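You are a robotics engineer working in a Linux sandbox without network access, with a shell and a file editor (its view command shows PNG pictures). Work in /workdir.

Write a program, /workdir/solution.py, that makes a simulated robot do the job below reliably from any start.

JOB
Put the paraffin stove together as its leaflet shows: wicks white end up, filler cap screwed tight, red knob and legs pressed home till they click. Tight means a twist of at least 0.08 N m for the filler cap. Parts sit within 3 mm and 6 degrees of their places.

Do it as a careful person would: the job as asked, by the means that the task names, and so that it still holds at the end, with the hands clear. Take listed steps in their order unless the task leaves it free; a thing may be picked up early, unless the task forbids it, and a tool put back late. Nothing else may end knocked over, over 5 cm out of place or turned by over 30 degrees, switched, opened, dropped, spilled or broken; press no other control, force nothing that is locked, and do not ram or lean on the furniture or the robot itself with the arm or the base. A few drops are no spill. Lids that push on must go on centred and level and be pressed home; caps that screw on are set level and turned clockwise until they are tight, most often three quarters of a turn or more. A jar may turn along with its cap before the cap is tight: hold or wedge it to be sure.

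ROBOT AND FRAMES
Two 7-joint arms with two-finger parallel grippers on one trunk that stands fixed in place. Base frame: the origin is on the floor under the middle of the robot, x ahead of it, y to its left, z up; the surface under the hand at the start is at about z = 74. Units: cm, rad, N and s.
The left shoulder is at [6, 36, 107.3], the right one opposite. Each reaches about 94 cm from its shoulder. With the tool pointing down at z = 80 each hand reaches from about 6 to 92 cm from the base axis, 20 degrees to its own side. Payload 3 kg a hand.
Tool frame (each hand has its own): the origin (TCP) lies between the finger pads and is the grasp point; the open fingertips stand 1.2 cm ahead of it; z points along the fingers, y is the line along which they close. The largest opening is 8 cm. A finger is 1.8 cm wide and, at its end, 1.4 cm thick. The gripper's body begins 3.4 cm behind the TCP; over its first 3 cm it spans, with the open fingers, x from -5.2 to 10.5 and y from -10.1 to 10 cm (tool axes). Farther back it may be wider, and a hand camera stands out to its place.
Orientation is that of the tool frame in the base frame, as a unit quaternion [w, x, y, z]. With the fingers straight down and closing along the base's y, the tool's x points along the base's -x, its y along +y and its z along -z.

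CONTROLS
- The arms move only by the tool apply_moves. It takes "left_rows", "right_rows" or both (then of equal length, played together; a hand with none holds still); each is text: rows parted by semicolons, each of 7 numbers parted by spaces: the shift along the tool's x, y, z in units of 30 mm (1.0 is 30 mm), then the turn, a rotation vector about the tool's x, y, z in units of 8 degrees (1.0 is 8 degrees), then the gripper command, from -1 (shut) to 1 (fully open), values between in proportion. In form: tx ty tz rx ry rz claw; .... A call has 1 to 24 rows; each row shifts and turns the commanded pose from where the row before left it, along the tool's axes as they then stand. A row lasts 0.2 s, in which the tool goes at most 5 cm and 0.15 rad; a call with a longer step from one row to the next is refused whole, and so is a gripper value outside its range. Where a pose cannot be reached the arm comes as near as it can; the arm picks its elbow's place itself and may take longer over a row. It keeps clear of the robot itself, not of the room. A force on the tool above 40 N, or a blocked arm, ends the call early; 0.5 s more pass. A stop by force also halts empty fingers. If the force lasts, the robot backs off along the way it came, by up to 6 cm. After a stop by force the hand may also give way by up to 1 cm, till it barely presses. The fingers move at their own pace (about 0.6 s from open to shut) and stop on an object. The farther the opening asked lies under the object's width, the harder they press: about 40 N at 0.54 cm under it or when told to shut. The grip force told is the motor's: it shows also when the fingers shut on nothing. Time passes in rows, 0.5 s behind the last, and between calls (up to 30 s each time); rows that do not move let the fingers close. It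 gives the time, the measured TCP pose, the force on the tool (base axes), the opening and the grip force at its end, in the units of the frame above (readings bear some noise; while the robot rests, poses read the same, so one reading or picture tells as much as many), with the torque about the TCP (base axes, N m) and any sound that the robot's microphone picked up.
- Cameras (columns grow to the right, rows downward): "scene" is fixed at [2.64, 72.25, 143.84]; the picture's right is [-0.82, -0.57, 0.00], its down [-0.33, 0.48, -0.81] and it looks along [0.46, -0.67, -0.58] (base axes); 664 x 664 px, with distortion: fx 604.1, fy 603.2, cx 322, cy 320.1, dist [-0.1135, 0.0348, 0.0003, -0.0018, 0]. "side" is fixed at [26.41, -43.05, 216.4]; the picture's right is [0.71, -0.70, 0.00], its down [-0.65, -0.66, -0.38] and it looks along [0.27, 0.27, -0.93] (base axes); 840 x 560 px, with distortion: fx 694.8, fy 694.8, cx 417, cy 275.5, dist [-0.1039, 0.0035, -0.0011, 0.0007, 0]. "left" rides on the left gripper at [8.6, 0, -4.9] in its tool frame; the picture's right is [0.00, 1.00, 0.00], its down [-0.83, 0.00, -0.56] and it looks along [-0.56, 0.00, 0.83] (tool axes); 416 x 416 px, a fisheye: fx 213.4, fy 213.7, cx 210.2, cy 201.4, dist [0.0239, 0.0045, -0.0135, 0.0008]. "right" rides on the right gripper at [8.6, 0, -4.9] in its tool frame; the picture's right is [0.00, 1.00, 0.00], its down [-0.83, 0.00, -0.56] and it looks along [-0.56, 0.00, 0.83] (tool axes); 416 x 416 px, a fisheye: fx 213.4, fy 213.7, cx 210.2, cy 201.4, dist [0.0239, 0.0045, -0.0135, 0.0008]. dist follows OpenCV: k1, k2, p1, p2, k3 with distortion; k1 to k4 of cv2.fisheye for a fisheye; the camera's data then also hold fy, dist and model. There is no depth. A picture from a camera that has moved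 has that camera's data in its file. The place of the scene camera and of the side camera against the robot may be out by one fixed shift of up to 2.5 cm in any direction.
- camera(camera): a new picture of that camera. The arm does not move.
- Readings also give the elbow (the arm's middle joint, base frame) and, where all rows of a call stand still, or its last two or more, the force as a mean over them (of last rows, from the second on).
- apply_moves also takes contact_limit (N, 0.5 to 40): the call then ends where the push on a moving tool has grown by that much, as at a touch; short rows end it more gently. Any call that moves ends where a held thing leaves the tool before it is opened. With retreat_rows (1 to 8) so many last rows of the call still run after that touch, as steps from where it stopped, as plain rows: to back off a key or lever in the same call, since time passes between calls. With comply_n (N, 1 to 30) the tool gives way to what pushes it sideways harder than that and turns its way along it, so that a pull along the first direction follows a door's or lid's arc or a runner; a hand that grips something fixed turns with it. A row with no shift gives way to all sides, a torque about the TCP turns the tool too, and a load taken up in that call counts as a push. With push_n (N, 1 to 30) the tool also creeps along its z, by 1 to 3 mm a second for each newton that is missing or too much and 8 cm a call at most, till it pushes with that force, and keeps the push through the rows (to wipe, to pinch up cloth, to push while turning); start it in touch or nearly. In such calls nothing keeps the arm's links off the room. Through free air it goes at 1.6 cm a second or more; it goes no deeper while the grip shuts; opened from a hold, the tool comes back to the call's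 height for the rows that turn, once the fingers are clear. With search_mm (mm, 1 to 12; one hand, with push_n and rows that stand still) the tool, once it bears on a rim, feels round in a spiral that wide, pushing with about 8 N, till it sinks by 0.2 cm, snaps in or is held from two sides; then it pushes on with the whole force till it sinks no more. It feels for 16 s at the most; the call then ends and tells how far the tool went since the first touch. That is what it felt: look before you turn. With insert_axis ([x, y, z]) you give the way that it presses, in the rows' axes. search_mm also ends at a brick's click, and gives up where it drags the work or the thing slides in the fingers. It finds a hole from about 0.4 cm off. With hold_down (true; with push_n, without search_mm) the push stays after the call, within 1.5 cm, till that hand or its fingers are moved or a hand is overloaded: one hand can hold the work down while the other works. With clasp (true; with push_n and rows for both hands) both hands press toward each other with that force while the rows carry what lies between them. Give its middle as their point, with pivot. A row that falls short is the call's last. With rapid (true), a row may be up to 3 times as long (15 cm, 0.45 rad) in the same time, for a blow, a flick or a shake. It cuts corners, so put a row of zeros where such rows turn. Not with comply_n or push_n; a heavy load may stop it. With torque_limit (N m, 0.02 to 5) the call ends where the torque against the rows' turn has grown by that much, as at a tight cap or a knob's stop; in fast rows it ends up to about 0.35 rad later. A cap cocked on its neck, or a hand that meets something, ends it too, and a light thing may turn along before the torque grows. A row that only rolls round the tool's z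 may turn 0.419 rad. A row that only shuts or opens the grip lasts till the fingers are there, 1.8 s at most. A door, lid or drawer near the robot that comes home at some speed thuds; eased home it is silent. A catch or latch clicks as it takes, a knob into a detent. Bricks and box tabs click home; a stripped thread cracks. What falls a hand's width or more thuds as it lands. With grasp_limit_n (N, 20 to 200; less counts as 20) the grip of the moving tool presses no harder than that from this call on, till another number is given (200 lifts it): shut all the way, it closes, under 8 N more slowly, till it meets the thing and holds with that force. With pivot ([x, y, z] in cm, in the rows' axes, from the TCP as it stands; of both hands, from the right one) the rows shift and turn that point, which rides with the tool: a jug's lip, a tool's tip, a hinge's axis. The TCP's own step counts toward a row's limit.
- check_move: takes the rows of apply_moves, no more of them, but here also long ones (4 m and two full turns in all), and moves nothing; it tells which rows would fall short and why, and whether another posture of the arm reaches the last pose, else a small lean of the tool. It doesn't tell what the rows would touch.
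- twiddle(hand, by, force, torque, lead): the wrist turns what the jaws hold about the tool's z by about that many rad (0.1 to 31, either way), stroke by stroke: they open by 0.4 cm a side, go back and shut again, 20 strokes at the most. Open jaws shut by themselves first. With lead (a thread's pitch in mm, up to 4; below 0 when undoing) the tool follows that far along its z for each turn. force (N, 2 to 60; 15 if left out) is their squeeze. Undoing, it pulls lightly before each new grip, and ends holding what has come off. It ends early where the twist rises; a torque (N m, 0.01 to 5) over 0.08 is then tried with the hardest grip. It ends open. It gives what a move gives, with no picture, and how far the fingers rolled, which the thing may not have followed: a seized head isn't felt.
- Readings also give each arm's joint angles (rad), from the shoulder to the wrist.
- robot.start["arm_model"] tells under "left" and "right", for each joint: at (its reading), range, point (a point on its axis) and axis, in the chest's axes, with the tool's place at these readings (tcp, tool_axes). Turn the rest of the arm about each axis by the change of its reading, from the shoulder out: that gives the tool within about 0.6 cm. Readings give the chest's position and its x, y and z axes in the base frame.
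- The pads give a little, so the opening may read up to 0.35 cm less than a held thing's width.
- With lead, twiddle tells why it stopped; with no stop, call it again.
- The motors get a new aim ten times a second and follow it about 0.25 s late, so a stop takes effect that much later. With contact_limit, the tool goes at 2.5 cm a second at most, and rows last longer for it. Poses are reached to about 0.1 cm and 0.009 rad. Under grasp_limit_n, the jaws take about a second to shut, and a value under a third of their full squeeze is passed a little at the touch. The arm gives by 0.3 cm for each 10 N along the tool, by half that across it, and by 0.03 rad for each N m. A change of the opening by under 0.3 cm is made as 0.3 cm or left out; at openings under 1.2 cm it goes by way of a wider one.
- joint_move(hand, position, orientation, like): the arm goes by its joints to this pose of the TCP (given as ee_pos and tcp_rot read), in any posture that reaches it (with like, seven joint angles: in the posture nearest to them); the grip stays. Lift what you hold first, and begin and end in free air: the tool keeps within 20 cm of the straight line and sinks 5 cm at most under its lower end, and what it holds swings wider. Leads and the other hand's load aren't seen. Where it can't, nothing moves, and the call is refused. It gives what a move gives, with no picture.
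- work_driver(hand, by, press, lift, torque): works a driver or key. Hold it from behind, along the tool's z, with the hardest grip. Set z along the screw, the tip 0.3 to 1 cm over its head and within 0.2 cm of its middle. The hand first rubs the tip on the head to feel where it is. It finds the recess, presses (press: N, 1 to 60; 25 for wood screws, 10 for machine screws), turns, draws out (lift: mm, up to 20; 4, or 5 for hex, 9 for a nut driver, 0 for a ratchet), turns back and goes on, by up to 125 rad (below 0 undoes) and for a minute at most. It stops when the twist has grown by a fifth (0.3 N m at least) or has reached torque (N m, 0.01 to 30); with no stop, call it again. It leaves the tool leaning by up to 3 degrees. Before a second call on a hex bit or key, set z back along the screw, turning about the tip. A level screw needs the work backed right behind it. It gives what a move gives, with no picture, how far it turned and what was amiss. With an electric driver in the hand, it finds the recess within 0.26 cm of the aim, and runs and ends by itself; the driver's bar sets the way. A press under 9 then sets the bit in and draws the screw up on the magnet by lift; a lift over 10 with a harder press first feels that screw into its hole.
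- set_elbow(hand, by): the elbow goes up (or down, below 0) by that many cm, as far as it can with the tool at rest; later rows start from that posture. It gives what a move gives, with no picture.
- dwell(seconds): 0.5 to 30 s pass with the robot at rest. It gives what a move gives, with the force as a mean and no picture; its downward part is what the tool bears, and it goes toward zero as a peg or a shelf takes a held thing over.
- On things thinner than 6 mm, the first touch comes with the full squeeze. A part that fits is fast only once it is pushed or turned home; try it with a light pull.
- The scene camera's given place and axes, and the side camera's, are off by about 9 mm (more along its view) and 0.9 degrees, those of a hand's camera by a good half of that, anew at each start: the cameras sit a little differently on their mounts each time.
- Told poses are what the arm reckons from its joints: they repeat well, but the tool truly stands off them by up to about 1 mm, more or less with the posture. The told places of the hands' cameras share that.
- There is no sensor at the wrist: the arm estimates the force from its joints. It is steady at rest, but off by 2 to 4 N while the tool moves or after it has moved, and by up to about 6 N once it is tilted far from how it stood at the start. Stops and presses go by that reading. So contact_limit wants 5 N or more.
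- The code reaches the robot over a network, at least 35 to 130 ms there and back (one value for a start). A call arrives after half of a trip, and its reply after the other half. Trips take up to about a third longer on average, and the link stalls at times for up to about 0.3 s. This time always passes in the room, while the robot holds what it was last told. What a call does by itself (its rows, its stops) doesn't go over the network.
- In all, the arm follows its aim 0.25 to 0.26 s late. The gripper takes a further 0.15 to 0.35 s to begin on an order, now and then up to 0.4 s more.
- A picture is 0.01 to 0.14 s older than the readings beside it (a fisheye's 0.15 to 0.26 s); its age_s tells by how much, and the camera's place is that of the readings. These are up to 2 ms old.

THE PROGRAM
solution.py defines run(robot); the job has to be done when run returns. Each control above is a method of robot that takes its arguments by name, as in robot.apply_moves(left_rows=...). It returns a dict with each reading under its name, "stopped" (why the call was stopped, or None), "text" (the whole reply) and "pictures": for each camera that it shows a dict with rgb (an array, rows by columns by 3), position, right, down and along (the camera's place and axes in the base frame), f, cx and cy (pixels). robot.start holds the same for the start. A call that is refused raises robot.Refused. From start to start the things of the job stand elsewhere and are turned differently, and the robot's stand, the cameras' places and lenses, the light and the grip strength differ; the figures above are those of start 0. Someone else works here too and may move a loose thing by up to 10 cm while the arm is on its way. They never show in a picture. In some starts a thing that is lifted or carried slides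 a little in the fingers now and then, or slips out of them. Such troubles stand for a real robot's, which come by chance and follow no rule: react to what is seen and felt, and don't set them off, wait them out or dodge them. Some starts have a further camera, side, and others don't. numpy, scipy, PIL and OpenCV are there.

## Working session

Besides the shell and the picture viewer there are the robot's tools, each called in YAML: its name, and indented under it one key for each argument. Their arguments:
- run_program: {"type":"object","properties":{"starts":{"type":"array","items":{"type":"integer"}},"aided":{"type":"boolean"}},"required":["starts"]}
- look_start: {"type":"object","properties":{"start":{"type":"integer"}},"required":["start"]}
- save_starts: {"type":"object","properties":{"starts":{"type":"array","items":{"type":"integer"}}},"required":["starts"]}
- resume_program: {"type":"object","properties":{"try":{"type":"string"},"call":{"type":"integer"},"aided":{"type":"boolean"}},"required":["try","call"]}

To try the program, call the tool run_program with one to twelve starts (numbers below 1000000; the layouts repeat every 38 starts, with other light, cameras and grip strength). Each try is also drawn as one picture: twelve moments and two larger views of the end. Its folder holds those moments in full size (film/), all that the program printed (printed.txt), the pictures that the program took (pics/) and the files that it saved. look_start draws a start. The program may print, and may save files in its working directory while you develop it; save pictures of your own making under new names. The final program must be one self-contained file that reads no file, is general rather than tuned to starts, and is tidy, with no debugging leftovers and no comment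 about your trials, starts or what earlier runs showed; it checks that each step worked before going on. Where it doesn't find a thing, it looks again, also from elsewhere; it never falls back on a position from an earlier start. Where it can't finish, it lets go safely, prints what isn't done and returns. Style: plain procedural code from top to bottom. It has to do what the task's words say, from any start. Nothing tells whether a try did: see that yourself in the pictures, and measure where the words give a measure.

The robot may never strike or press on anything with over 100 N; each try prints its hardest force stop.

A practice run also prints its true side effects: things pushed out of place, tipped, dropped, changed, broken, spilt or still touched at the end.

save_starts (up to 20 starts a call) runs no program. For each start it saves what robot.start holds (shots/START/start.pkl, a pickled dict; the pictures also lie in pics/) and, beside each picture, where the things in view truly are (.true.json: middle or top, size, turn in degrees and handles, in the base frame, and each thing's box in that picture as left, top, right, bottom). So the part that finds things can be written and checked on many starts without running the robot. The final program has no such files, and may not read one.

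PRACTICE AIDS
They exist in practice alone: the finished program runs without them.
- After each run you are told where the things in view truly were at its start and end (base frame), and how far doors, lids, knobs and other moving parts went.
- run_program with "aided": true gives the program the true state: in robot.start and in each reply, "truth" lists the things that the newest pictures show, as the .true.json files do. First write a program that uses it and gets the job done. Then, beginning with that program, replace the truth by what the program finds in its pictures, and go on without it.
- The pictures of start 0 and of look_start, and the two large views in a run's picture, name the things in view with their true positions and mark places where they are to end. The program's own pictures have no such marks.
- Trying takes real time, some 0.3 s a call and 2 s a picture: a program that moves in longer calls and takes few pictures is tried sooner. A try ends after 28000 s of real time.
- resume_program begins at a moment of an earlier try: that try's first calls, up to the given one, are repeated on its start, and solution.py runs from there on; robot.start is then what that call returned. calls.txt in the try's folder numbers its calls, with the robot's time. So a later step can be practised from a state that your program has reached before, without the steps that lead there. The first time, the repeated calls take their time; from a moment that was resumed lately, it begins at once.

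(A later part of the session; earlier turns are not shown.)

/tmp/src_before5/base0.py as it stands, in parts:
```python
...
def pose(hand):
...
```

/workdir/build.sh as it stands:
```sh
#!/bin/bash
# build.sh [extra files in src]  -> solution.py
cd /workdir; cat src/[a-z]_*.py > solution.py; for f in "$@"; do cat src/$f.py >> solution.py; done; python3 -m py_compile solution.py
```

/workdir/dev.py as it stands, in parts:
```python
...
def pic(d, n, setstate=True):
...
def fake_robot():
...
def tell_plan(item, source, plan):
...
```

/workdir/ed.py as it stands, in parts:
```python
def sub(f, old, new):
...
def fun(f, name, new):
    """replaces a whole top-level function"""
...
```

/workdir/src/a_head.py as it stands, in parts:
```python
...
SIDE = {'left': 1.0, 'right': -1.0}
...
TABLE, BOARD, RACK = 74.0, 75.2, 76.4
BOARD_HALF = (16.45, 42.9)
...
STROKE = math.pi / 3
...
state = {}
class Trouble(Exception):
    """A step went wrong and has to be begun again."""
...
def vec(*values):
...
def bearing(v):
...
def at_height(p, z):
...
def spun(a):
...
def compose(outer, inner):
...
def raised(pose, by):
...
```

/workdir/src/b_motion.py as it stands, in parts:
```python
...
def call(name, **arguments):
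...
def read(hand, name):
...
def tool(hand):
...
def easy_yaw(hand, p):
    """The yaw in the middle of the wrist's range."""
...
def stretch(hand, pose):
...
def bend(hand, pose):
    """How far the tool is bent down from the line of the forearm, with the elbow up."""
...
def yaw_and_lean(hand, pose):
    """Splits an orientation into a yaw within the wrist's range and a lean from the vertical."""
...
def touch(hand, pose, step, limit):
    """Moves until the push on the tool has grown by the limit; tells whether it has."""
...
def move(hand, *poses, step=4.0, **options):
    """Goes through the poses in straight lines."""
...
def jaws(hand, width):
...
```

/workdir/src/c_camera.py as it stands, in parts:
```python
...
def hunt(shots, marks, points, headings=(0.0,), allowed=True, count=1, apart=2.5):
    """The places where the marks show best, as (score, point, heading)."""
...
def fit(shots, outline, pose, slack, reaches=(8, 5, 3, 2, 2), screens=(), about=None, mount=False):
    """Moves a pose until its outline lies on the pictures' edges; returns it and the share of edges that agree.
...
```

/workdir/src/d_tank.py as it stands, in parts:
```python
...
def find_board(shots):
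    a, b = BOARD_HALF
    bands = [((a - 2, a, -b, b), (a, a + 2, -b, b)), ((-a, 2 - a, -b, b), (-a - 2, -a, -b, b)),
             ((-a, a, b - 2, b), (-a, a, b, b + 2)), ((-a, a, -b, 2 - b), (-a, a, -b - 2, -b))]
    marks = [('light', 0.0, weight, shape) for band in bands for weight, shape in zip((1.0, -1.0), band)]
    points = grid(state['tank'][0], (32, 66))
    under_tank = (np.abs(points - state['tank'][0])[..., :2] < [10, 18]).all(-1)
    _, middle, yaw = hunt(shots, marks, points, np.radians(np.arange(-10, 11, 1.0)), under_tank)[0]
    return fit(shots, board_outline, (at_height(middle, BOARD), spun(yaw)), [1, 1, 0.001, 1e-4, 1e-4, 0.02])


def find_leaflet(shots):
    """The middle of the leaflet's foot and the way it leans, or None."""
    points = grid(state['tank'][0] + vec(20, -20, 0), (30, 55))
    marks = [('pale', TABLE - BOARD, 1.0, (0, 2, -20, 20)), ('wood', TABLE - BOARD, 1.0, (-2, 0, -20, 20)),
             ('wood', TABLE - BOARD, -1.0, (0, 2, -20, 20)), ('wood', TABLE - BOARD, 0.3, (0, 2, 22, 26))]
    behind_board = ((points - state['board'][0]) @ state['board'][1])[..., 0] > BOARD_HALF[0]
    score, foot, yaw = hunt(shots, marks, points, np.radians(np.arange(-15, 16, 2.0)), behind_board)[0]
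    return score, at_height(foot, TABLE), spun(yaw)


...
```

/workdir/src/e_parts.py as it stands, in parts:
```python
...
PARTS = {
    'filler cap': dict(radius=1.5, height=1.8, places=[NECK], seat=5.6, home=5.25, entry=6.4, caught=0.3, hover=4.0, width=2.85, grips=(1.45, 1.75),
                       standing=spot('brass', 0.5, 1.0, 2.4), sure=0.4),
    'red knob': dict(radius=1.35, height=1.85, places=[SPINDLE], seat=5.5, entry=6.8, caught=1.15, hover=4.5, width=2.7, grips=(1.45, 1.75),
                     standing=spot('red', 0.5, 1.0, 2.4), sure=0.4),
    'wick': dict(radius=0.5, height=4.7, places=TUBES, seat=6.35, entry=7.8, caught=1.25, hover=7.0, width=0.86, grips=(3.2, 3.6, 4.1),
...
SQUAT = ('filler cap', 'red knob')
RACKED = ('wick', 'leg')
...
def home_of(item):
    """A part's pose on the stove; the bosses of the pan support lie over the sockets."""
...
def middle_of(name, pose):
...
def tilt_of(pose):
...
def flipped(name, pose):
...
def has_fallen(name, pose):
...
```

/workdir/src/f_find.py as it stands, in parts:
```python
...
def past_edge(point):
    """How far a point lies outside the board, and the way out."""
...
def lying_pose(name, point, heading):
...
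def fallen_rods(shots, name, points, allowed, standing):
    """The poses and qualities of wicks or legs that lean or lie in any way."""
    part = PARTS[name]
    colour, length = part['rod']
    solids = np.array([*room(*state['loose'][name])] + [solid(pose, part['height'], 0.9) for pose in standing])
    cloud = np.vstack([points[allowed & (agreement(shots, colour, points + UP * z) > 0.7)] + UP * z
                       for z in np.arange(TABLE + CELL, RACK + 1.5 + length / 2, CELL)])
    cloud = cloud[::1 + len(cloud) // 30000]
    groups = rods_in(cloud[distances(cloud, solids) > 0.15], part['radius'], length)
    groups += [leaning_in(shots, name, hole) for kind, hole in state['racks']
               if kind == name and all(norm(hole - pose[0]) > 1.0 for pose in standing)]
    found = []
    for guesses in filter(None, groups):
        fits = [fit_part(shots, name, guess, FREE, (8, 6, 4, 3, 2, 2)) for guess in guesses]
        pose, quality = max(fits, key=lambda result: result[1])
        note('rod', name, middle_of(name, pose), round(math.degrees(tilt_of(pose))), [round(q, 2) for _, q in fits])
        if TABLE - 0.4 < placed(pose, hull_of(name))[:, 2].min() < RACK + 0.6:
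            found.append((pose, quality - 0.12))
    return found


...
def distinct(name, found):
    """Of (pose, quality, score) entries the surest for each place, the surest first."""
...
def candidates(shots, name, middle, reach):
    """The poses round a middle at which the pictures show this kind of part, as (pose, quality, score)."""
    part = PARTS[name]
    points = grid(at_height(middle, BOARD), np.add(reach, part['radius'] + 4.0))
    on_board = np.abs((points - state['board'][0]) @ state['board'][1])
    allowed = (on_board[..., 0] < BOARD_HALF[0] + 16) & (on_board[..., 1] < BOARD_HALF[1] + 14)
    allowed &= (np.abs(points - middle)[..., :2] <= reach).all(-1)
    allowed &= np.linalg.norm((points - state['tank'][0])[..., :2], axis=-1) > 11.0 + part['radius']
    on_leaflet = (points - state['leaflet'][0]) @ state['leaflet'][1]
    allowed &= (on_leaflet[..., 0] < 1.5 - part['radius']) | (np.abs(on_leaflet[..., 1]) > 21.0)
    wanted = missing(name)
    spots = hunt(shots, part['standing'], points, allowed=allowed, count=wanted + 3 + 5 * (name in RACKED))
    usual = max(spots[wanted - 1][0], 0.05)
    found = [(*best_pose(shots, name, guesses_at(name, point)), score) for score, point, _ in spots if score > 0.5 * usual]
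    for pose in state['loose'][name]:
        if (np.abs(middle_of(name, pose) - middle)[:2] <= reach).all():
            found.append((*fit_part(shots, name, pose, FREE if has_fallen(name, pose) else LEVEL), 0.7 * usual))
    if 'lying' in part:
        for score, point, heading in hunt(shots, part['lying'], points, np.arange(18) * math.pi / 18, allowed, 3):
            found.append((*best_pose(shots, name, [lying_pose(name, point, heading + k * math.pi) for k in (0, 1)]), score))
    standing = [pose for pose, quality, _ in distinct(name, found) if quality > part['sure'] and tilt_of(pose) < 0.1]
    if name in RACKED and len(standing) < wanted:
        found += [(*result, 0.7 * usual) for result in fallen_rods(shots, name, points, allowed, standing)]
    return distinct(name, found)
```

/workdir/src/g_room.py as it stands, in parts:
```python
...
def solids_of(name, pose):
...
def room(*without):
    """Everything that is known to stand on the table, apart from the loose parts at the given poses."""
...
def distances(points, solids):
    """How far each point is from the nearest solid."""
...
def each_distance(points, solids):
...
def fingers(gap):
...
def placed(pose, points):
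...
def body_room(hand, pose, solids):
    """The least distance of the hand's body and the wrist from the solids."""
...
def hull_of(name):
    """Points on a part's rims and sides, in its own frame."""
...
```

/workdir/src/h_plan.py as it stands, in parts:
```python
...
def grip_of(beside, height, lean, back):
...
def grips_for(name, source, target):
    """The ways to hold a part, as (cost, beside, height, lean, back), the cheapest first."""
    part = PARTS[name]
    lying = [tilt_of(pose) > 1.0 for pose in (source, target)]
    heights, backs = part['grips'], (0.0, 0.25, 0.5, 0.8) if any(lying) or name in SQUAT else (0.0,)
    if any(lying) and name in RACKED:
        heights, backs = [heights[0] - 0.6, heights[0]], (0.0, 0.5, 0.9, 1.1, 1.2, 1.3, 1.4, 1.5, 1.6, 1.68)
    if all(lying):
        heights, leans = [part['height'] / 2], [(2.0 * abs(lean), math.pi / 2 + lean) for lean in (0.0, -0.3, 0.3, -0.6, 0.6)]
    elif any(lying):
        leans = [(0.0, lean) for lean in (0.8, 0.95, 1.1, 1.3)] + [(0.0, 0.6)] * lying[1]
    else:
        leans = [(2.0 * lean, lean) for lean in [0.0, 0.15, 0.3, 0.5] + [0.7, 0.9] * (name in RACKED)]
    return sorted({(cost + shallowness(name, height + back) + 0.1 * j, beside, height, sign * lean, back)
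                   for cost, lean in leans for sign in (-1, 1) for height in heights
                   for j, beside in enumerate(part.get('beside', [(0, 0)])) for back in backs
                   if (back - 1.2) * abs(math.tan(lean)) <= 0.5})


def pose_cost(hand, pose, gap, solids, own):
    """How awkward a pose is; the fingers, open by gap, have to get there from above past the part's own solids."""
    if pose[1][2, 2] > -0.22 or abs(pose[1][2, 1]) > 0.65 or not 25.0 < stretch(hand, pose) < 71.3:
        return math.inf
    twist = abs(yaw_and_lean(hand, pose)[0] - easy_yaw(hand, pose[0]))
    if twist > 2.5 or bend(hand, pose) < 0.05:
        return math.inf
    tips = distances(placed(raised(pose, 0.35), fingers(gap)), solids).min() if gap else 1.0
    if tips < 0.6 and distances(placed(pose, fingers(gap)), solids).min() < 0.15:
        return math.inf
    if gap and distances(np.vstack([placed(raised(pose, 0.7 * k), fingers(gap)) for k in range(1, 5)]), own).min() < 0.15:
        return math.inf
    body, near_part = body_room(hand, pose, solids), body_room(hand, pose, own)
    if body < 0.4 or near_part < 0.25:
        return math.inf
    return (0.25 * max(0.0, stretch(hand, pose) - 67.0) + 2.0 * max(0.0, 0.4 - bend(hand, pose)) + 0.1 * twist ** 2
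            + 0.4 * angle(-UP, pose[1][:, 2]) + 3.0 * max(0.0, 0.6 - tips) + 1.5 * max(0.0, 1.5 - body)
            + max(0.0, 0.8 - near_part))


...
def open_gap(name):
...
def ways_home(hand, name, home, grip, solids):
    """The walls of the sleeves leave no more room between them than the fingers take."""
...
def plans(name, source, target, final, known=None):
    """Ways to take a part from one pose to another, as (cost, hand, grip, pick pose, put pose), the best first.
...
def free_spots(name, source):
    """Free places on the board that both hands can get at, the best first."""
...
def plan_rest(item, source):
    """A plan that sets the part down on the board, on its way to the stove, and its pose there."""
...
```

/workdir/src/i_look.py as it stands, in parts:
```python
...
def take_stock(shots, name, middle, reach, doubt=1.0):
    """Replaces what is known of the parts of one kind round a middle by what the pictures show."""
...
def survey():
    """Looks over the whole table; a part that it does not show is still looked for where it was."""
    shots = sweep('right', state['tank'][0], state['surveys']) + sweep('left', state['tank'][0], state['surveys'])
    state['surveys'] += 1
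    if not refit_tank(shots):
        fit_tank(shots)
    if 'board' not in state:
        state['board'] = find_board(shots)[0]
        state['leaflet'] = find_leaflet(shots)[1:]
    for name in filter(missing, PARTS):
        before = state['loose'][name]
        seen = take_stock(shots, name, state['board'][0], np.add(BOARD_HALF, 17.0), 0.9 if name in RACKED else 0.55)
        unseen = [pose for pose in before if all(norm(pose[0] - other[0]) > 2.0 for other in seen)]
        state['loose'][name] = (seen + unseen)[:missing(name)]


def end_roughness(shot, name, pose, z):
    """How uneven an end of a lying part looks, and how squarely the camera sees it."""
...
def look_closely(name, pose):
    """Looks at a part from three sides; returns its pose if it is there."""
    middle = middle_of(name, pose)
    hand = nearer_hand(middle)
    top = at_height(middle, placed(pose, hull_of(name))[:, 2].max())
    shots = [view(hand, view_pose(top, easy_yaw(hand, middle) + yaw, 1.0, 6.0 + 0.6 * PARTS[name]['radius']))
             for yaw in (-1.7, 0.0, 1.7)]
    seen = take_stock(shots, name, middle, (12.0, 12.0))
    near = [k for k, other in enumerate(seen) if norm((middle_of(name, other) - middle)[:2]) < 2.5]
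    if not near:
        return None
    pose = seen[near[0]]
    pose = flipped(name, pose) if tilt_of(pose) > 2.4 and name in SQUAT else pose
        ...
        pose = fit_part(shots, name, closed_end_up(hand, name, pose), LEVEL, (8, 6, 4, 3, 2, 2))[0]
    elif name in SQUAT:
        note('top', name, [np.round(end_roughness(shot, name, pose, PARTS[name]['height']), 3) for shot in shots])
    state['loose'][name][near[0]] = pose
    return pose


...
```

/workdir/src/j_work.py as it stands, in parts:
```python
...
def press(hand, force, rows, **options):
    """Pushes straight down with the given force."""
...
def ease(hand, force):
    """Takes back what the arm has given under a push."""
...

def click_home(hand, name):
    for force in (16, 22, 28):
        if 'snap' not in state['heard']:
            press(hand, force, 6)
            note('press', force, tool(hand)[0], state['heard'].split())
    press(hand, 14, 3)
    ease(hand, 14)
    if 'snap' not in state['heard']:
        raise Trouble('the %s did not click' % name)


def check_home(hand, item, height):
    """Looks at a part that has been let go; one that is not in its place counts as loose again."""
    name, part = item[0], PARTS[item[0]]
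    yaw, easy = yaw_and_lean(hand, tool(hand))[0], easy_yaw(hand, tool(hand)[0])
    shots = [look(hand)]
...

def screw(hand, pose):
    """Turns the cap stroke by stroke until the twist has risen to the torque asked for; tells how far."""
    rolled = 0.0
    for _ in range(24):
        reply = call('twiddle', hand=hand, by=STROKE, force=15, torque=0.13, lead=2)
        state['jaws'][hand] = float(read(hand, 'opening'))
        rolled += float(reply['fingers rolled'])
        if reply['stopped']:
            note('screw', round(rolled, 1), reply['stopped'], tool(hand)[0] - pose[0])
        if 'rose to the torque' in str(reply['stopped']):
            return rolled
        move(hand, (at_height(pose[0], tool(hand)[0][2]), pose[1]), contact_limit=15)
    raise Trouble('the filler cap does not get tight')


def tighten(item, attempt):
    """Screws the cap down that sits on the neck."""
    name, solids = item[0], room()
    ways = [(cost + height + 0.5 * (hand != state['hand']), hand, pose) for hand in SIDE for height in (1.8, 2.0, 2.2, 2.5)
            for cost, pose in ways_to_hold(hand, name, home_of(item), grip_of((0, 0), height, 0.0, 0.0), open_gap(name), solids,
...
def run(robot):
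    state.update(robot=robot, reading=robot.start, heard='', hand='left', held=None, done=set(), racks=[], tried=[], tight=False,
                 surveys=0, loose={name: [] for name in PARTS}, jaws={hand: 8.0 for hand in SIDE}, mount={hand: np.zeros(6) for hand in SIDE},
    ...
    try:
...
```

```bash
cd /workdir; grep -h "stock wick" runs/02[4-6]_*/log.txt | sed 's/\[[^]]*\]//g' | cut -c1-80 | head -30; echo; grep -h "stock leg" runs/02[4-6]_*/log.txt | sed 's/\[[^]]*\]//g' | cut -c1-80 | head -24; cat dev.py; cat sm.py
```

```text
  88 p20 stock wick  t0.00 q0.67 s0.93;  t0.00 q0.26 s0.54;
 195 p34 stock wick  t0.00 q0.70 s1.05;  t0.00 q0.14 s0.51;
 264 p47 stock wick  t0.00 q0.69 s1.06;  t0.00 q0.04 s0.51;
 340 p60 stock wick  t0.00 q0.65 s0.83;  t0.00 q0.05 s0.50;
 410 p73 stock wick  t0.00 q0.78 s0.92;  t0.00 q0.17 s0.48;
 468 p83 stock wick  t0.00 q0.68 s0.96;  t0.00 q0.05 s0.62;
 539 p96 stock wick  t0.00 q0.71 s0.87;  t0.00 q0.16 s0.47;
 608 p109 stock wick  t0.00 q0.70 s0.94;  t0.00 q0.08 s0.58;
 678 p122 stock wick  t0.00 q0.70 s1.07;  t0.00 q0.05 s0.55;
 750 p135 stock wick  t0.00 q0.82 s0.91;  t0.00 q0.16 s0.52;
 835 p148 stock wick  t0.00 q0.69 s0.88;  t0.00 q0.04 s0.49;
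 905 p161 stock wick  t0.00 q0.66 s0.93;  t0.00 q0.10 s0.61;
 976 p174 stock wick  t0.00 q0.78 s0.80;  t0.00 q0.22 s0.40;
1049 p187 stock wick  t0.00 q0.68 s1.00;  t0.00 q0.06 s0.55;
1106 p197 stock wick  t0.00 q0.72 s1.03;  t0.00 q0.12 s0.50;
1176 p210 stock wick  t0.00 q0.69 s0.97;  t0.00 q0.09 s0.51;
1253 p223 stock wick  t0.00 q0.54 s0.74;  t0.00 q0.25 s0.38;
1331 p236 stock wick  t0.00 q0.73 s0.88;  t0.00 q0.16 s0.51;
1403 p249 stock wick  t0.00 q0.69 s0.95;  t0.00 q0.06 s0.57;
  90 p20 stock wick  t0.00 q0.70 s1.01;  t0.12 q0.30 s0.48;
  90 p20 stock wick  t0.00 q0.72 s0.69;  t0.69 q0.24 s0.64;
 814 p85 stock wick  t0.00 q0.72 s0.75;
  91 p20 stock wick  t0.00 q0.77 s0.90;  t0.00 q0.15 s0.67;
  88 p20 stock wick  t0.00 q0.76 s0.92;  t0.00 q0.15 s0.50;
  87 p20 stock wick  t0.00 q0.67 s0.91;  t0.00 q0.20 s0.57;
  87 p20 stock wick  t0.00 q0.57 s0.42;  t0.00 q0.17 s0.43;
  90 p20 stock wick  t0.00 q0.63 s0.99;  t0.00 q0.17 s0.54;
  86 p20 stock wick  t0.00 q0.71 s0.48;  t0.00 q0.27 s0.71;
 454 p51 stock wick  t0.00 q0.71 s0.57;  t0.00 q0.26 s0.63;
  87 p20 stock wick  t0.00 q0.71 s1.00;  t0.00 q0.15 s0.70;

  88 p20 stock leg  t0.00 q0.83 s1.52;  t0.00 q0.13 s0.92;
 195 p34 stock leg  t0.00 q0.78 s1.48;  t0.00 q0.18 s0.94;
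 264 p47 stock leg  t0.00 q0.90 s1.51;  t0.00 q0.27 s0.85;
 340 p60 stock leg  t0.00 q0.92 s1.73;  t0.00 q0.22 s0.87;
 410 p73 stock leg  t0.00 q0.85 s1.61;  t0.00 q0.12 s1.07;
 468 p83 stock leg  t0.00 q0.93 s1.79;  t0.00 q0.22 s1.34;
 539 p96 stock leg  t0.00 q0.84 s1.54;  t0.00 q0.19 s0.99;
 608 p109 stock leg  t0.00 q0.84 s1.51;  t0.00 q0.17 s1.13;
 678 p122 stock leg  t0.00 q0.93 s1.80;  t0.00 q0.28 s1.10;
 750 p135 stock leg  t0.00 q0.83 s1.65;  t0.00 q0.16 s1.06;
 835 p148 stock leg  t0.00 q0.93 s1.67;  t0.00 q0.15 s1.28;
 905 p161 stock leg  t0.00 q0.89 s1.56;  t0.00 q0.22 s0.87;
 976 p174 stock leg  t0.00 q0.84 s1.78;  t0.00 q0.13 s0.91;
1049 p187 stock leg  t0.00 q0.99 s1.92;  t0.00 q0.19 s1.40;
1106 p197 stock leg  t0.00 q0.77 s1.58;  t0.00 q0.16 s0.84;
1176 p210 stock leg  t0.00 q0.85 s1.76;  t0.00 q0.15 s1.05;
1253 p223 stock leg  t0.00 q0.93 s1.74;  t0.00 q0.27 s0.89;
1331 p236 stock leg  t0.00 q0.84 s1.58;  t0.00 q0.19 s1.03;
1403 p249 stock leg  t0.00 q0.95 s1.81;  t0.00 q0.31 s0.95;
  90 p20 stock leg  t0.00 q0.77 s1.45;  t0.00 q0.16 s1.24;
  90 p20 stock leg  t0.00 q0.91 s1.82;  t0.00 q0.11 s1.63;
  91 p20 stock leg  t0.00 q0.94 s1.86;  t0.00 q0.23 s1.12;
  88 p20 stock leg  t0.00 q0.92 s1.60;  t0.54 q0.20 s1.06;
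  87 p20 stock leg  t0.00 q0.77 s1.49;  t0.00 q0.20 s0.88;
import pickle, glob, json, sys, time
for _f in sorted(glob.glob('/workdir/src/[a-z]_*.py')): exec(compile(open(_f).read(), _f, 'exec'))
np.set_printoptions(precision=3, suppress=True, linewidth=160)
state.update(done=set(), mount={h: np.zeros(6) for h in SIDE}, balance={h: np.ones(3, np.float32) for h in SIDE})
def load(f, setstate=False):
    s = pickle.load(open(f, 'rb'))
    h = s['hand']; q = Rotation.from_matrix(s['tool'][1]).as_quat()
    state['reading'] = {h + '_tcp_rot': [q[3], *q[:3]], h + '_ee_pos': s['tool'][0], h + '_opening': s['gap']}
    pic = dict(rgb=s['raw'], position=s['eye'], right=s['axes'][:, 0], down=s['axes'][:, 1], along=s['axes'][:, 2], f=s['focus'][0], fy=s['focus'][1], cx=s['centre'][0], cy=s['centre'][1], dist=s['lens'])
    if setstate:
        state['mount'] = dict(s['mount']); state['done'] = set(s['done'])
        if s['tank'] is not None: state['tank'] = s['tank']
    o = make_shot(h, pic); o['raw'] = s['raw']; o['truth'] = s.get('truth'); o['name'] = f.split('/')[-1][:-4]; o['extra'] = s.get('extra'); return o
def truth(s):
    T = {}
    for f in sorted(glob.glob(f'/workdir/shots/{s % 38}/pics/*.true.json')):
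        for t in json.load(open(f))['things']: T[(t['name'], tuple(t['centre']))] = t
    return list(T.values())
def draw(shot, items=(), sc=2, at=None, half=60):
    im = cv2.resize(np.ascontiguousarray(shot['raw'][:, :, ::-1]), None, fx=sc, fy=sc, interpolation=cv2.INTER_CUBIC)
    for outline, (p, R) in items:
        for c in outline((camera(shot)[0] - p) @ R):
            for u in project(shot, p + c[2] @ R.T): cv2.circle(im, tuple((((u + 0.5) * sc - 0.5) * 16).astype(int)), 12, (255, 0, 255), -1, cv2.LINE_AA, 4)
    if at is not None:
        u = project(shot, at) * sc; im = cv2.getRectSubPix(im, (int(2 * half * sc), int(2 * half * sc)), (float(u[0]), float(u[1])))
    cv2.putText(im, shot['name'], (4, 14), 0, 0.45, (0, 255, 255), 1)
    return im
def show(ims, cols, out='/workdir/pics/v.png'):
    h = max(i.shape[0] for i in ims); w = max(i.shape[1] for i in ims)
    ims = [cv2.copyMakeBorder(i, 0, h - i.shape[0], 0, w - i.shape[1], 0) for i in ims]
    while len(ims) % cols: ims.append(np.zeros_like(ims[0]))
    cv2.imwrite(out, np.vstack([np.hstack(ims[i:i + cols]) for i in range(0, len(ims), cols)]))
def dataset(s, run='008', fresh=False):
    """per-hand calibration; returns cal+survey shots"""
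    import os
    d = f'/workdir/runs/{run}_start{s}'; cache = f'/tmp/cal_{run}_{s}.pkl'
    state['mount'] = {h: np.zeros(6) for h in SIDE}; state['done'] = set(); state['tanks'] = {}
    state['balance'] = {h: np.ones(3, np.float32) for h in SIDE}
    if os.path.exists(cache) and not fresh: state.update(pickle.load(open(cache, 'rb')))
    else:
        for h in SIDE:
            cal = [load(f'{d}/cal_{h}{k}.pkl') for k in range(5)]
            c, sc = tank_middle(cal[:1]); yaw = tank_yaw(cal[:1], c)
            state['tank'], q = fit(cal, tank_outline, (at_height(c, BOARD), turn(UP * yaw)), [2, 2, 0.02, 0.001, 0.001, 0.1], (16, 12, 8, 6, 4, 3, 2, 2, 2), mount=True)
            state['tanks'][h] = state['tank']; state['q_' + h] = (round(sc, 2), round(q, 2))
            state['balance'][h] = white_balance(cal, state['tank'][0])
        pickle.dump({k: state[k] for k in ('mount', 'tanks', 'tank', 'balance')}, open(cache, 'wb'))
    return [load(f'{d}/cal_{h}0.pkl') for h in SIDE] + [load(f'{d}/sv_{h}{k}.pkl') for h in SIDE for k in range(3)]
STARTS = (0, 4, 5, 8, 13, 14, 16, 18, 20, 23, 28)
TN = {'filler cap': 'filler cap', 'wick': 'wick', 'leg': 'stove leg', 'inner sleeve': 'inner flame sleeve', 'outer sleeve': 'outer flame sleeve', 'heat shield': 'heat shield', 'pan support': 'pan support', 'red knob': 'xx'}
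FN = {'filler cap': 'cap', 'wick': 'wicks', 'leg': 'legs', 'inner sleeve': 'inner', 'outer sleeve': 'outer', 'heat shield': 'shield', 'pan support': 'pan', 'red knob': 'knob'}
def trues(s, name): return [t for t in truth(s) if t['name'] == TN[name]]
def scene(s):
    import os
    shots = dataset(s); c = f'/tmp/board_{s}.pkl'
    if not os.path.exists(c):
        state['board'], q = find_board(shots); pickle.dump((state['board'], find_leaflet(shots)[1:]), open(c, 'wb'))
    state['board'], state['leaflet'] = pickle.load(open(c, 'rb'))
    return shots
def note(*a): print(*a)
def spy(*a): pass
def cp(d, n=0):
    import os
    d = glob.glob('/workdir/runs/%s*' % d)[0]
    state.update(pickle.load(open('%s/cp_%02d.pkl' % (d, n), 'rb'))); return d
def pic(d, n, setstate=True):
    f = glob.glob('/workdir/runs/%s*' % d)[0] + '/p%03d.pkl' % n
    s = pickle.load(open(f, 'rb'))
    if setstate: state.update(s['state'])
    o = load(f); o['name'] = 'p%d' % n; return o
def fake_robot():
    global in_reach, use
    use = lambda hand: None
    state.setdefault('tried', [])
    in_reach = lambda hand, poses: all(stretch(hand, p) < 71.6 for p in poses)
def tell_plan(item, source, plan):
    c, hand, grip, pk, pt = plan
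    note('PLAN', item, hand, 'cost %.2f' % c, 'src', source[0].round(1), 'tilt %.2f' % tilt_of(source), 'grip', grip[0].round(1), 'lean %.2f' % angle(-UP, grip[1][:, 2]),
         'yaws %.2f %.2f' % (yaw_and_lean(hand, pk)[0], yaw_and_lean(hand, pt)[0]), 'stretch %.1f %.1f' % (stretch(hand, pk), stretch(hand, pt)))
import sys,glob,re,numpy as np
# anomalies in the logs of a run
def nums(t): return [float(v) for v in re.findall(r'-?\d+\.?\d*(?:e-?\d+)?',t)]
for d in sorted(glob.glob('/workdir/runs/%s*'%sys.argv[1]),key=lambda d:int(d.split('start')[-1])):
    L=open(d+'/log.txt').read().split('\n'); out=[]; cur=''; n=0
    for l in L:
        m=re.match(r'\s*(\d+) (p\d+) (.*)',l)
        if not m: continue
        t,p,b=m.groups(); b=b.strip(); bad=False
        if b.startswith('checkpoint'): n=int(b.split()[1])
        if b.startswith('PLAN'): cur=re.search(r"\('([a-z ]+)'",b).group(1); bad=cur=='rest' or float(re.search(r'lean (\S+)',b).group(1))>.6
        if b.startswith(('TROUBLE','end ','NOTE')) or 'search_mm' in b: bad=True
        if b.startswith('spy over') and 'thought [' in b and '[] thought' not in b:
            a,c=b.split('thought'); a=nums(a); c=nums(c); e=np.abs(np.array(a[:3])-c[:3]); bad=0.2<e.max()<5 or a[3]>3
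        if b.startswith('spy end') and '[] thought' not in b: bad=nums(b.split('thought')[0])[3]>2
        if b.startswith('pick'): v=nums(b.split('shift')[1]); bad=max(map(abs,v[:3]))>.3 or v[3]<.45
        if b.startswith('held'): v=nums(b); bad=max(map(abs,v[:3]))>.25 or max(map(abs,v[3:6]))>.06 or v[6]<.35
        if b.startswith('tank') and 'shift' in b: v=nums(b.split('shift')[1]); bad=max(map(abs,v[:3]))>.2 or v[4]<.5
        if b.startswith('home'): v=nums(b); bad=max(map(abs,v[:2]))>.25 or abs(v[2]+(.4 if cur=='filler cap' else 0))>.25 or v[3]>.05 or v[4]<.35
        if bad: out.append('  %s %s %s: %s'%(t,p,cur[:6],re.sub(r'\s+',' ',b)[:170]))
    print('==',d.split('/')[-1],'done',n); print('\n'.join(out[:int(sys.argv[2]) if len(sys.argv)>2 else 14]))
```

```bash
cd /workdir; cat > /tmp/e.py <<'EOF'
exec(open('/workdir/ed.py').read())
sub('f_find', """    standing = [pose for pose, quality, _ in distinct(name, found) if quality > part['sure'] and tilt_of(pose) < 0.1]
    if name in RACKED and len(standing) < wanted:
        found += [(*result, 0.7 * usual) for result in fallen_rods(shots, name, points, allowed, standing)]
""", """    standing = [pose for pose, quality, _ in distinct(name, found) if quality > 0.52 and tilt_of(pose) < 0.1]
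    if name in RACKED and len(standing) < wanted:
        found += [(*result, usual) for result in fallen_rods(shots, name, points, allowed, standing)]
""")
sub('f_find', """        if TABLE - 0.4 < placed(pose, hull_of(name))[:, 2].min() < RACK + 0.6:
            found.append((pose, quality - 0.12))
""", """        lowest = placed(pose, hull_of(name))[:, 2].min()
        ground = BOARD if past_edge(middle_of(name, pose))[0] < 0 and lowest > BOARD - 0.5 else TABLE
        if TABLE - 0.4 < lowest < RACK + 0.6:
            found.append((raised(pose, max(0.0, ground - lowest)), quality - 0.12))
""")
EOF
cat ed.py; python3 /tmp/e.py; python3 /tmp/a.py | grep -v '^rod' | cut -c1-420
```

```text
def sub(f, old, new):
    p='/workdir/src/'+f+'.py'; s=open(p).read()
    assert s.count(old)==1, (f, s.count(old), old)
    open(p,'w').write(s.replace(old,new))
def fun(f, name, new):
    """replaces a whole top-level function"""
    import re
    p='/workdir/src/'+f+'.py'; s=open(p).read()
    m=re.search(r'^def %s\(.*?(?=^\n\n(?:def |# |[A-Z_]+ = )|\Z)'%name, s, re.S|re.M); assert m, name
    tail='\n\n' if m.end()==len(s) else ''
    open(p,'w').write(s[:m.start()]+new.strip('\n')+'\n'+tail+s[m.end():])
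{(52.1, -10.4, 75.7): ('wick', 90), (61.6, -18.2, 76.6): ('wick', 117), (58.1, -22.2, 78.0): ('wick', 35), (63.2, 26.7, 75.8): ('stove leg', 90), (50.8, 26.8, 81.5): ('stove leg', 0)}
=> [([51.9, -10.4, 75.8], 87, 0.58), ([61.5, -18.2, 76.6], 116, 0.55), ([58.0, -22.3, 77.9], 34, 0.54)] 1
{(52.1, -10.4, 75.7): ('wick', 90), (61.6, -18.2, 76.6): ('wick', 117), (58.1, -22.2, 78.0): ('wick', 35), (63.2, 26.7, 75.8): ('stove leg', 90), (50.8, 26.8, 81.5): ('stove leg', 0)}
=> [([57.0, -22.4, 77.5], 0, 0.43), ([61.4, -18.2, 76.7], 117, 0.55)] 3
=> [([50.1, 37.7, 81.5], 0, 0.66), ([50.9, 26.8, 81.5], 0, 0.65), ([63.2, 26.6, 75.8], 90, 0.74)] 5
{(46.9, -7.7, 76.9): ('wick', 90), (45.0, -12.6, 76.9): ('wick', 90), (58.2, 39.8, 75.8): ('stove leg', 90), (45.1, 39.8, 81.5): ('stove leg', 5)}
=> [([45.0, -12.5, 76.9], 89, 0.69), ([46.9, -7.6, 76.9], 89, 0.65), ([44.6, -13.5, 77.9], 34, 0.34)] 3
=> [([45.7, 51.1, 81.5], 0, 0.9), ([58.1, 39.8, 75.8], 90, 0.71), ([45.1, 39.5, 81.5], 0, 0.48)] 6
```

```bash
cd /workdir; cat > /tmp/b.py <<'EOF'
exec(open('/workdir/dev.py').read()); fake_robot()
def note(*a):
    if a[0]!='rod' and a[0]!='stock': print(*a)
for r,ns,at,reach in (('029_start3',(80,81,82),vec(58,-18,76),(12,12)),('029_start3',range(70,80),None,None),('029_start22',range(85,95),None,None)):
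    s=pic(r,ns[-1]); shots=[pic(r,n,False) for n in ns]
    if at is None: at,reach=state['board'][0],np.add(BOARD_HALF,17.)
    for name in RACKED:
        if name=='leg' and len(shots)<5: continue
        seen=take_stock(shots,name,at,reach)
        item=[(name,k) for k in range(8) if (name,k) not in state['done']][0]
        for src in seen:
            if not has_fallen(name,src): continue
            t0=time.time(); f=plans(name,src,home_of(item),True)
            print(name, middle_of(name,src).round(2), round(math.degrees(tilt_of(src))), len(f), round(time.time()-t0))
            if f: tell_plan(item,src,f[0])
            else:
                t0=time.time(); o=plan_rest(item,src); print('rest',len(o),round(time.time()-t0))
                if o: tell_plan(('rest',o[0][1][0]),src,o[0][0])
EOF
python3 /tmp/b.py | cut -c1-250
```

```text
wick [ 51.92 -10.42  75.77] 87 0 1
rest 0 1
wick [ 61.47 -18.16  76.65] 116 0 0
rest 0 1
wick [ 58.02 -22.26  77.92] 34 153 1
PLAN ('wick', 5) left cost 1.23 src [ 59.3 -22.2  76. ] tilt 0.59 grip [0.  0.  3.2] lean 0.00 yaws -2.74 -1.49 stretch 64.3 53.8
wick [ 61.42 -18.23  76.71] 117 0 0
rest 0 1
leg [63.22 26.59 75.79] 90 54 1
PLAN ('leg', 0) left cost 2.17 src [62.5 32.9 75.8] tilt 1.57 grip [-1.1  0.  10.5] lean 0.95 yaws -1.46 -1.84 stretch 56.9 62.1
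wick [ 45.05 -12.5   76.9 ] 89 19 1
PLAN ('wick', 6) left cost 3.62 src [ 46.6 -10.7  76.8] tilt 1.55 grip [-1.2  0.   3.5] lean 0.95 yaws -2.27 -1.67 stretch 58.2 48.8
wick [46.9  -7.62 76.85] 89 0 1
rest 0 0
leg [58.1  39.78 75.77] 90 30 1
PLAN ('leg', 0) left cost 2.31 src [57.4 46.  75.8] tilt 1.58 grip [-1.2  0.  10. ] lean 1.30 yaws -1.46 0.78 stretch 45.7 44.0
```

```bash
cd /workdir; cat > /tmp/c.py <<'EOF'
exec(open('/workdir/dev.py').read()); fake_robot()
from collections import Counter
def note(*a): pass
def why(hand, pose, gap, solids, own):
    if pose[1][2, 2] > -0.22 or abs(pose[1][2, 1]) > 0.65: return 'ori'
    if not 25.0 < stretch(hand, pose) < 71.3: return 'reach'
    twist = abs(yaw_and_lean(hand, pose)[0] - easy_yaw(hand, pose[0]))
    if twist > 2.5: return 'twist'
    if bend(hand, pose) < 0.05: return 'bend'
    D=each_distance(placed(pose, fingers(gap)), solids).min(1)
    tips = distances(placed(raised(pose, 0.35), fingers(gap)), solids).min()
    if tips < 0.6 and D.min() < 0.15: return 'tips%d'%D.argmin()
    if distances(np.vstack([placed(raised(pose, 0.7 * k), fingers(gap)) for k in range(1, 5)]), own).min() < 0.15: return 'own'
    if body_room(hand, pose, solids)<.4: return 'body'
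    if body_room(hand, pose, own)<.25: return 'bodyown'
    return 'OK'
for r,ns,at,reach in (('029_start3',(80,81,82),vec(58,-18,76),(12,12)),('029_start22',range(85,95),None,None)):
    s=pic(r,ns[-1]); shots=[pic(r,n,False) for n in ns]
    if at is None: at,reach=state['board'][0],np.add(BOARD_HALF,17.)
    name='wick'; seen=take_stock(shots,name,at,reach); print('tank',state['tank'][0], [p.round(1).tolist() for n,p in state['racks'] if n=='wick'])
    item=[(name,k) for k in range(8) if (name,k) not in state['done']][0]
    for src in seen:
        if tilt_of(src)<1: continue
        print(src[0],src[1][:,2])
        solids=room(src); own=np.array(solids_of(name,src)); C=Counter(); ok=[]
        for cost,*hold in grips_for(name,src,home_of(item)):
            for hand in SIDE:
                for spin in np.arange(36)*math.pi/18:
                    w=why(hand,compose((src[0],src[1]@spun(spin)),grip_of(*hold)),open_gap(name),solids,own); C[w]+=1
                    if w=='OK': ok.append((hand,hold[1:],len(ways_home(hand,name,home_of(item),grip_of(*hold),solids))))
        print(C,ok[:6])
EOF
python3 /tmp/c.py | cut -c1-450
```

```text
tank [61.393 -0.553 75.232] [[54.8, -30.6, 75.2], [59.7, -30.2, 75.2], [54.4, -26.7, 75.2], [59.4, -26.3, 75.2], [54.1, -22.7, 75.2], [58.8, -18.3, 75.2], [59.1, -22.3, 75.2], [53.8, -18.7, 75.2], [57.0, -22.4, 75.2]]
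[ 49.666 -11.082  75.65 ] [0.958 0.283 0.051]
Counter({'ori': 6696, 'tips3': 1672, 'tips1': 280, 'reach': 256, 'bend': 24}) []
[ 59.369 -18.308  77.687] [ 0.894  0.065 -0.443]
Counter({'ori': 6856, 'reach': 1720, 'tips1': 254, 'tips25': 40, 'body': 30, 'tips24': 28}) []
tank [62.079 14.742 75.187] [[40.7, -13.0, 75.2], [40.5, -17.0, 75.2], [45.5, -17.4, 75.2], [45.7, -13.4, 75.2], [41.3, -5.1, 75.2], [46.0, -9.4, 75.2], [41.0, -9.0, 75.2], [46.3, -5.4, 75.2]]
[ 46.565 -10.704  76.841] [-0.645 -0.764  0.024]
Counter({'ori': 6696, 'twist': 878, 'bend': 635, 'tips22': 332, 'tips19': 144, 'tips1': 104, 'tips21': 100, 'OK': 18, 'reach': 12, 'tips25': 7, 'tips24': 2}) [('left', [2.6, -1.3, 1.1], 0), ('left', [2.6, -1.3, 1.2], 0), ('left', [2.6, -1.3, 1.3], 0), ('left', [2.6, -1.1, 1.3], 0), ('left', [2.6, -1.1, 1.4], 1), ('left', [2.6, -0.95, 1.4], 1)]
[46.147 -5.39  76.798] [ 0.321 -0.947  0.023]
Counter({'ori': 6696, 'twist': 937, 'tips24': 651, 'bend': 361, 'tips1': 128, 'reach': 92, 'tips26': 27, 'body': 26, 'tips22': 8, 'tips38': 2}) []
```

```bash
cd /workdir; cat > /tmp/d.py <<'EOF'
exec(open('/workdir/dev.py').read()); fake_robot()
def note(*a): pass
for r,ns,at,reach in (('029_start3',(80,81,82),vec(58,-18,76),(12,12)),('029_start22',range(85,95),None,None)):
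    s=pic(r,ns[-1]); shots=[pic(r,n,False) for n in ns]
    if at is None: at,reach=state['board'][0],np.add(BOARD_HALF,17.)
    name='wick'; seen=take_stock(shots,name,at,reach)
    item=[(name,k) for k in range(8) if (name,k) not in state['done']][0]
    for src in seen:
        if tilt_of(src)<1: continue
        spots=free_spots(name,src); print(src[0],src[1][:,2],len(spots),spots[0])
        known={}
        for k in range(0,12,2):
            t=lying_pose(name,spots[0],k*math.pi/6)
            f=plans(name,src,t,False,known); g=plans(name,t,home_of(item),True)
            print('  ',k,len(f),len(g),[round(x[0][0],1) for x in (f,g) if x], sum(bool(v) for v in known.values()))
EOF
python3 /tmp/d.py | cut -c1-250
```

```text
[ 49.666 -11.082  75.65 ] [0.958 0.283 0.051] 12 [51.715 14.257 75.2  ]
   0 0 0 [] 0
   2 0 0 [] 0
   4 0 0 [] 0
   6 0 0 [] 0
   8 0 0 [] 0
   10 0 0 [] 0
[ 59.369 -18.308  77.687] [ 0.894  0.065 -0.443] 12 [51.715 14.257 75.2  ]
   0 0 0 [] 0
   2 0 0 [] 0
   4 0 0 [] 0
   6 0 0 [] 0
   8 0 0 [] 0
   10 0 0 [] 0
[ 46.565 -10.704  76.841] [-0.645 -0.764  0.024] 12 [46.892  3.519 75.2  ]
   0 5 0 [np.float64(2.0)] 10
   2 0 0 [] 10
   4 0 0 [] 10
   6 3 0 [np.float64(1.7)] 10
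   8 0 0 [] 10
   10 0 0 [] 10
[46.147 -5.39  76.798] [ 0.321 -0.947  0.023] 12 [46.892  3.519 75.2  ]
   0 0 0 [] 0
   2 0 0 [] 0
   4 0 0 [] 0
   6 0 0 [] 0
   8 0 0 [] 0
   10 0 0 [] 0
```

```bash
cd /workdir; sed -n '1,16p' /tmp/c.py > /tmp/why.py; cat > /tmp/d.py <<'EOF'
exec(open('/tmp/why.py').read())
for r,n in (('029_start3',82),('029_start22',94)):
    s=pic(r,n); name='wick'
    item=[(name,k) for k in range(8) if (name,k) not in state['done']][0]
    src=state['loose']['wick'][0]
    spots=free_spots(name,lying_pose(name,src[0],0)); print(np.round(spots,0)[:5].tolist(), state['tank'][0])
    solids=room(src)
    for label,t in (('pick',lying_pose(name,spots[0],0)),('put',home_of(item))):
        C=Counter(); ok=[]; own=np.array(solids_of(name,t))
        for cost,*hold in grips_for(name,lying_pose(name,spots[0],0),home_of(item)):
            for hand in SIDE:
                for spin in np.arange(36)*math.pi/18:
                    w=why(hand,compose((t[0],t[1]@spun(spin)),grip_of(*hold)),open_gap(name) if label=='pick' else 1.86,solids,own); C[w]+=1
                    if w=='OK': ok.append((hand,*hold[1:]))
        print(label,C,sorted(set(ok))[:12])
EOF
python3 /tmp/d.py | cut -c1-650
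```

```text
[[52.0, 14.0, 75.0], [57.0, 18.0, 75.0], [76.0, 13.0, 75.0], [68.0, 16.0, 75.0], [77.0, -6.0, 75.0]] [61.393 -0.553 75.232]
pick Counter({'ori': 6696, 'tips1': 1706, 'reach': 474, 'body': 42, 'tips3': 10}) []
put Counter({'bend': 2323, 'reach': 1944, 'tips32': 1751, 'twist': 1555, 'body': 752, 'OK': 418, 'tips5': 99, 'tips10': 55, 'tips33': 12, 'tips12': 10, 'tips11': 9}) [('left', 2.6, -0.95, 1.5), ('left', 2.6, -0.8, 0.0), ('left', 2.6, -0.8, 0.9), ('left', 2.6, -0.8, 1.1), ('left', 2.6, -0.8, 1.2), ('left', 2.6, -0.8, 1.3), ('left', 2.6, -0.8, 1.4), ('left', 2.6, -0.8, 1.5), ('left', 2.6, -0.8, 1.6), ('left', 2.6, -0.8, 1.68), ('left', 2.6, 0.8, 0.0), ('left', 2.6, 0.8, 0.9)]
[[45.0, 4.0, 75.0], [46.0, 10.0, 75.0], [51.0, 2.0, 75.0], [44.0, 28.0, 75.0], [56.0, -20.0, 75.0]] [62.079 14.742 75.187]
pick Counter({'ori': 6696, 'tips1': 2184, 'body': 40, 'OK': 8}) [('left', 2.6, -1.3, 1.2), ('left', 2.6, -1.3, 1.3), ('left', 3.2, -1.3, 1.2), ('left', 3.2, -1.3, 1.3), ('right', 2.6, -1.3, 1.2), ('right', 2.6, -1.3, 1.3), ('right', 3.2, -1.3, 1.2), ('right', 3.2, -1.3, 1.3)]
put Counter({'reach': 2556, 'bend': 2276, 'tips35': 1797, 'twist': 1316, 'body': 470, 'OK': 330, 'tips5': 58, 'tips11': 42, 'tips33': 42, 'tips31': 18, 'tips13': 17, 'tips12': 6}) [('left', 2.6, -1.1, 1.4), ('left', 2.6, -0.95, 0.9), ('left', 2.6, -0.95, 1.1), ('left', 2.6, -0.95, 1.2), ('left', 2.6, -0.95, 1.3), ('left', 2.6, -0.95, 1.4), ('left', 2.6, -0.95, 1.5), ('left', 2.6, -0.8, 0.9), ('left', 2.6, -0.8, 1.1), ('left', 2.6, -0.8, 1.2), ('left', 2.6, -0.8, 1.3), ('left', 2.6, -0.8, 1.4)]
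```

```bash
cd /workdir; cat > /tmp/e.py <<'EOF'
exec(open('/workdir/ed.py').read())
sub('h_plan', """    if tips < 0.6 and distances(placed(pose, fingers(gap)), solids).min() < 0.15:
        return math.inf
""", """    lowest = distances(placed(pose, fingers(gap)), solids).min() if tips < 0.6 else 0.2
    if lowest < 0.03:
        return math.inf
""")
sub('h_plan', """            + max(0.0, 0.8 - near_part))""", """            + max(0.0, 0.8 - near_part) + 15.0 * max(0.0, 0.15 - lowest))""")
sub('h_plan', """        heights, leans = [part['height'] / 2], [""", """        heights = [part['height'] / 2 + shift for shift in ((0.0, -1.3, 1.0) if name in RACKED else (0.0,))]
        leans = [""")
sub('d_tank', """    return fit(shots, board_outline, (at_height(middle, BOARD), spun(yaw)), [1, 1, 0.001, 1e-4, 1e-4, 0.02])
""", """    p, R = fit(shots, board_outline, (at_height(middle, BOARD), spun(yaw)), [1, 1, 0.001, 1e-4, 1e-4, 0.02])[0]
    return at_height(p, BOARD), spun(bearing(R[:, 0]))
""")
sub('d_tank', """    score, foot, yaw = hunt(shots, marks, points, np.radians(np.arange(-15, 16, 2.0)), behind_board)[0]
    return score, at_height(foot, TABLE), spun(yaw)""", """    _, foot, yaw = hunt(shots, marks, points, np.radians(np.arange(-15, 16, 2.0)), behind_board)[0]
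    return at_height(foot, TABLE), spun(yaw)""")
sub('d_tank', "the way it leans, or None.", "the way it leans.")
sub('i_look', """        state['board'] = find_board(shots)[0]
        state['leaflet'] = find_leaflet(shots)[1:]""", """        state['board'] = find_board(shots)
        state['leaflet'] = find_leaflet(shots)""")
EOF
python3 /tmp/e.py; sed -i "s/    s=pic(r,ns\[-1\]); shots=\[pic(r,n,False) for n in ns\]/    s=pic(r,ns[-1]); shots=[pic(r,n,False) for n in ns]; print(state['board'][0],state['board'][1][2]); state['board']=at_height(state['board'][0],BOARD),spun(bearing(state['board'][1][:,0]))/" /tmp/b.py; python3 /tmp/b.py | cut -c1-250
```

```text
[64.91  -0.281 75.2  ] [-0.  0.  1.]
wick [ 51.92 -10.42  75.77] 87 0 1
rest 1 13
PLAN ('rest', array([58.185, 25.724, 75.67 ])) left cost 5.10 src [ 49.7 -11.1  75.6] tilt 1.52 grip [-1.2  0.   0.7] lean 1.87 yaws 0.29 -2.09 stretch 54.2 47.4
wick [ 61.47 -18.16  76.65] 116 0 0
rest 1 14
PLAN ('rest', array([55.835, 21.654, 75.67 ])) left cost 5.83 src [ 59.4 -18.3  77.7] tilt 2.03 grip [1.2 0.  0.2] lean 2.17 yaws -3.16 -2.09 stretch 68.9 43.5
wick [ 58.02 -22.26  77.92] 34 153 1
PLAN ('wick', 5) left cost 1.23 src [ 59.3 -22.2  76. ] tilt 0.59 grip [0.  0.  3.2] lean 0.00 yaws -2.74 -1.49 stretch 64.3 53.8
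[64.91  -0.281 75.2  ] [-0.  0.  1.]
wick [ 61.42 -18.23  76.71] 117 0 0
rest 1 11
PLAN ('rest', array([59.503, 16.532, 75.67 ])) right cost 8.52 src [ 59.3 -18.4  77.8] tilt 2.04 grip [-1.2  0.   1.1] lean 1.57 yaws 0.02 2.62 stretch 58.3 70.2
leg [63.22 26.59 75.79] 90 72 1
PLAN ('leg', 0) left cost 2.17 src [62.5 32.9 75.8] tilt 1.57 grip [-1.1  0.  10.5] lean 0.95 yaws -1.46 -1.84 stretch 56.9 62.1
[55.011 11.471 75.2  ] [-0.  0.  1.]
wick [ 45.05 -12.5   76.9 ] 89 52 1
PLAN ('wick', 6) left cost 3.62 src [ 46.6 -10.7  76.8] tilt 1.55 grip [-1.2  0.   3.5] lean 0.95 yaws -2.27 -1.67 stretch 58.2 48.8
wick [46.9  -7.62 76.85] 89 0 1
rest 1 5
PLAN ('rest', array([41.721, 27.774, 75.67 ])) right cost 4.99 src [46.1 -5.4 76.8] tilt 1.55 grip [1.2 0.  0.2] lean 2.17 yaws 1.90 3.14 stretch 48.1 61.4
leg [58.1  39.78 75.77] 90 42 1
PLAN ('leg', 0) left cost 2.31 src [57.4 46.  75.8] tilt 1.58 grip [-1.2  0.  10. ] lean 1.30 yaws -1.46 0.78 stretch 45.7 44.0
```

```bash
cd /workdir; cat > /tmp/e.py <<'EOF'
exec(open('/workdir/ed.py').read())
sub('i_look', """    elif name in SQUAT:
        note('top', name, [np.round(end_roughness(shot, name, pose, PARTS[name]['height']), 3) for shot in shots])
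""", """    elif name in SQUAT and min(end_roughness(shot, name, pose, PARTS[name]['height'])[0] for shot in shots) > 0.12:
        note('NOTE upside down', [end_roughness(shot, name, pose, PARTS[name]['height'])[0] for shot in shots])
        pose = flipped(name, pose)
""")
fun('j_work', 'screw', '''
def screw(hand, pose):
    """Turns the cap stroke by stroke until it is tight; one that binds at once is cocked and is turned back."""
    for _ in range(32):
        reply = call('twiddle', hand=hand, by=STROKE, force=15, torque=0.13, lead=2)
        state['turned'] += float(reply['fingers rolled'])
        if reply['stopped']:
            note('screw', round(state['turned'], 1), reply['stopped'], tool(hand)[0] - pose[0])
        if 'rose to the torque' in str(reply['stopped']):
            if state['turned'] > 4.0:
                state['jaws'][hand] = float(read(hand, 'opening'))
                return
            call('twiddle', hand=hand, by=-state['turned'] - 0.3, force=30, lead=-2)
            state['turned'] = 0.0
            jaws(hand, open_gap('filler cap'))
        state['jaws'][hand] = float(read(hand, 'opening'))
        move(hand, (at_height(pose[0], tool(hand)[0][2]), pose[1]), contact_limit=15)
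    raise Trouble('the filler cap does not get tight')
''')
fun('j_work', 'click_home', '''
def click_home(hand, name):
    """Presses until the part clicks; where no click is heard, a light pull tells whether it is fast."""
    for force in (16, 22, 28):
        if 'snap' not in state['heard']:
            press(hand, force, 6)
            note('press', force, tool(hand)[0], state['heard'].split())
    press(hand, 14, 3)
    ease(hand, 14)
    if 'snap' not in state['heard']:
        pressed = tool(hand)
        if not touch(hand, raised(pressed, 0.6), 0.1, 7):
            raise Trouble('the %s did not click' % name)
        move(hand, pressed, step=0.2)
''')
sub('j_work', "tried=[], tight=False,", "tried=[], tight=False, turned=0.0,")
EOF
python3 /tmp/e.py; ./build.sh dbg e11 e12
```

```text
(no output)
```

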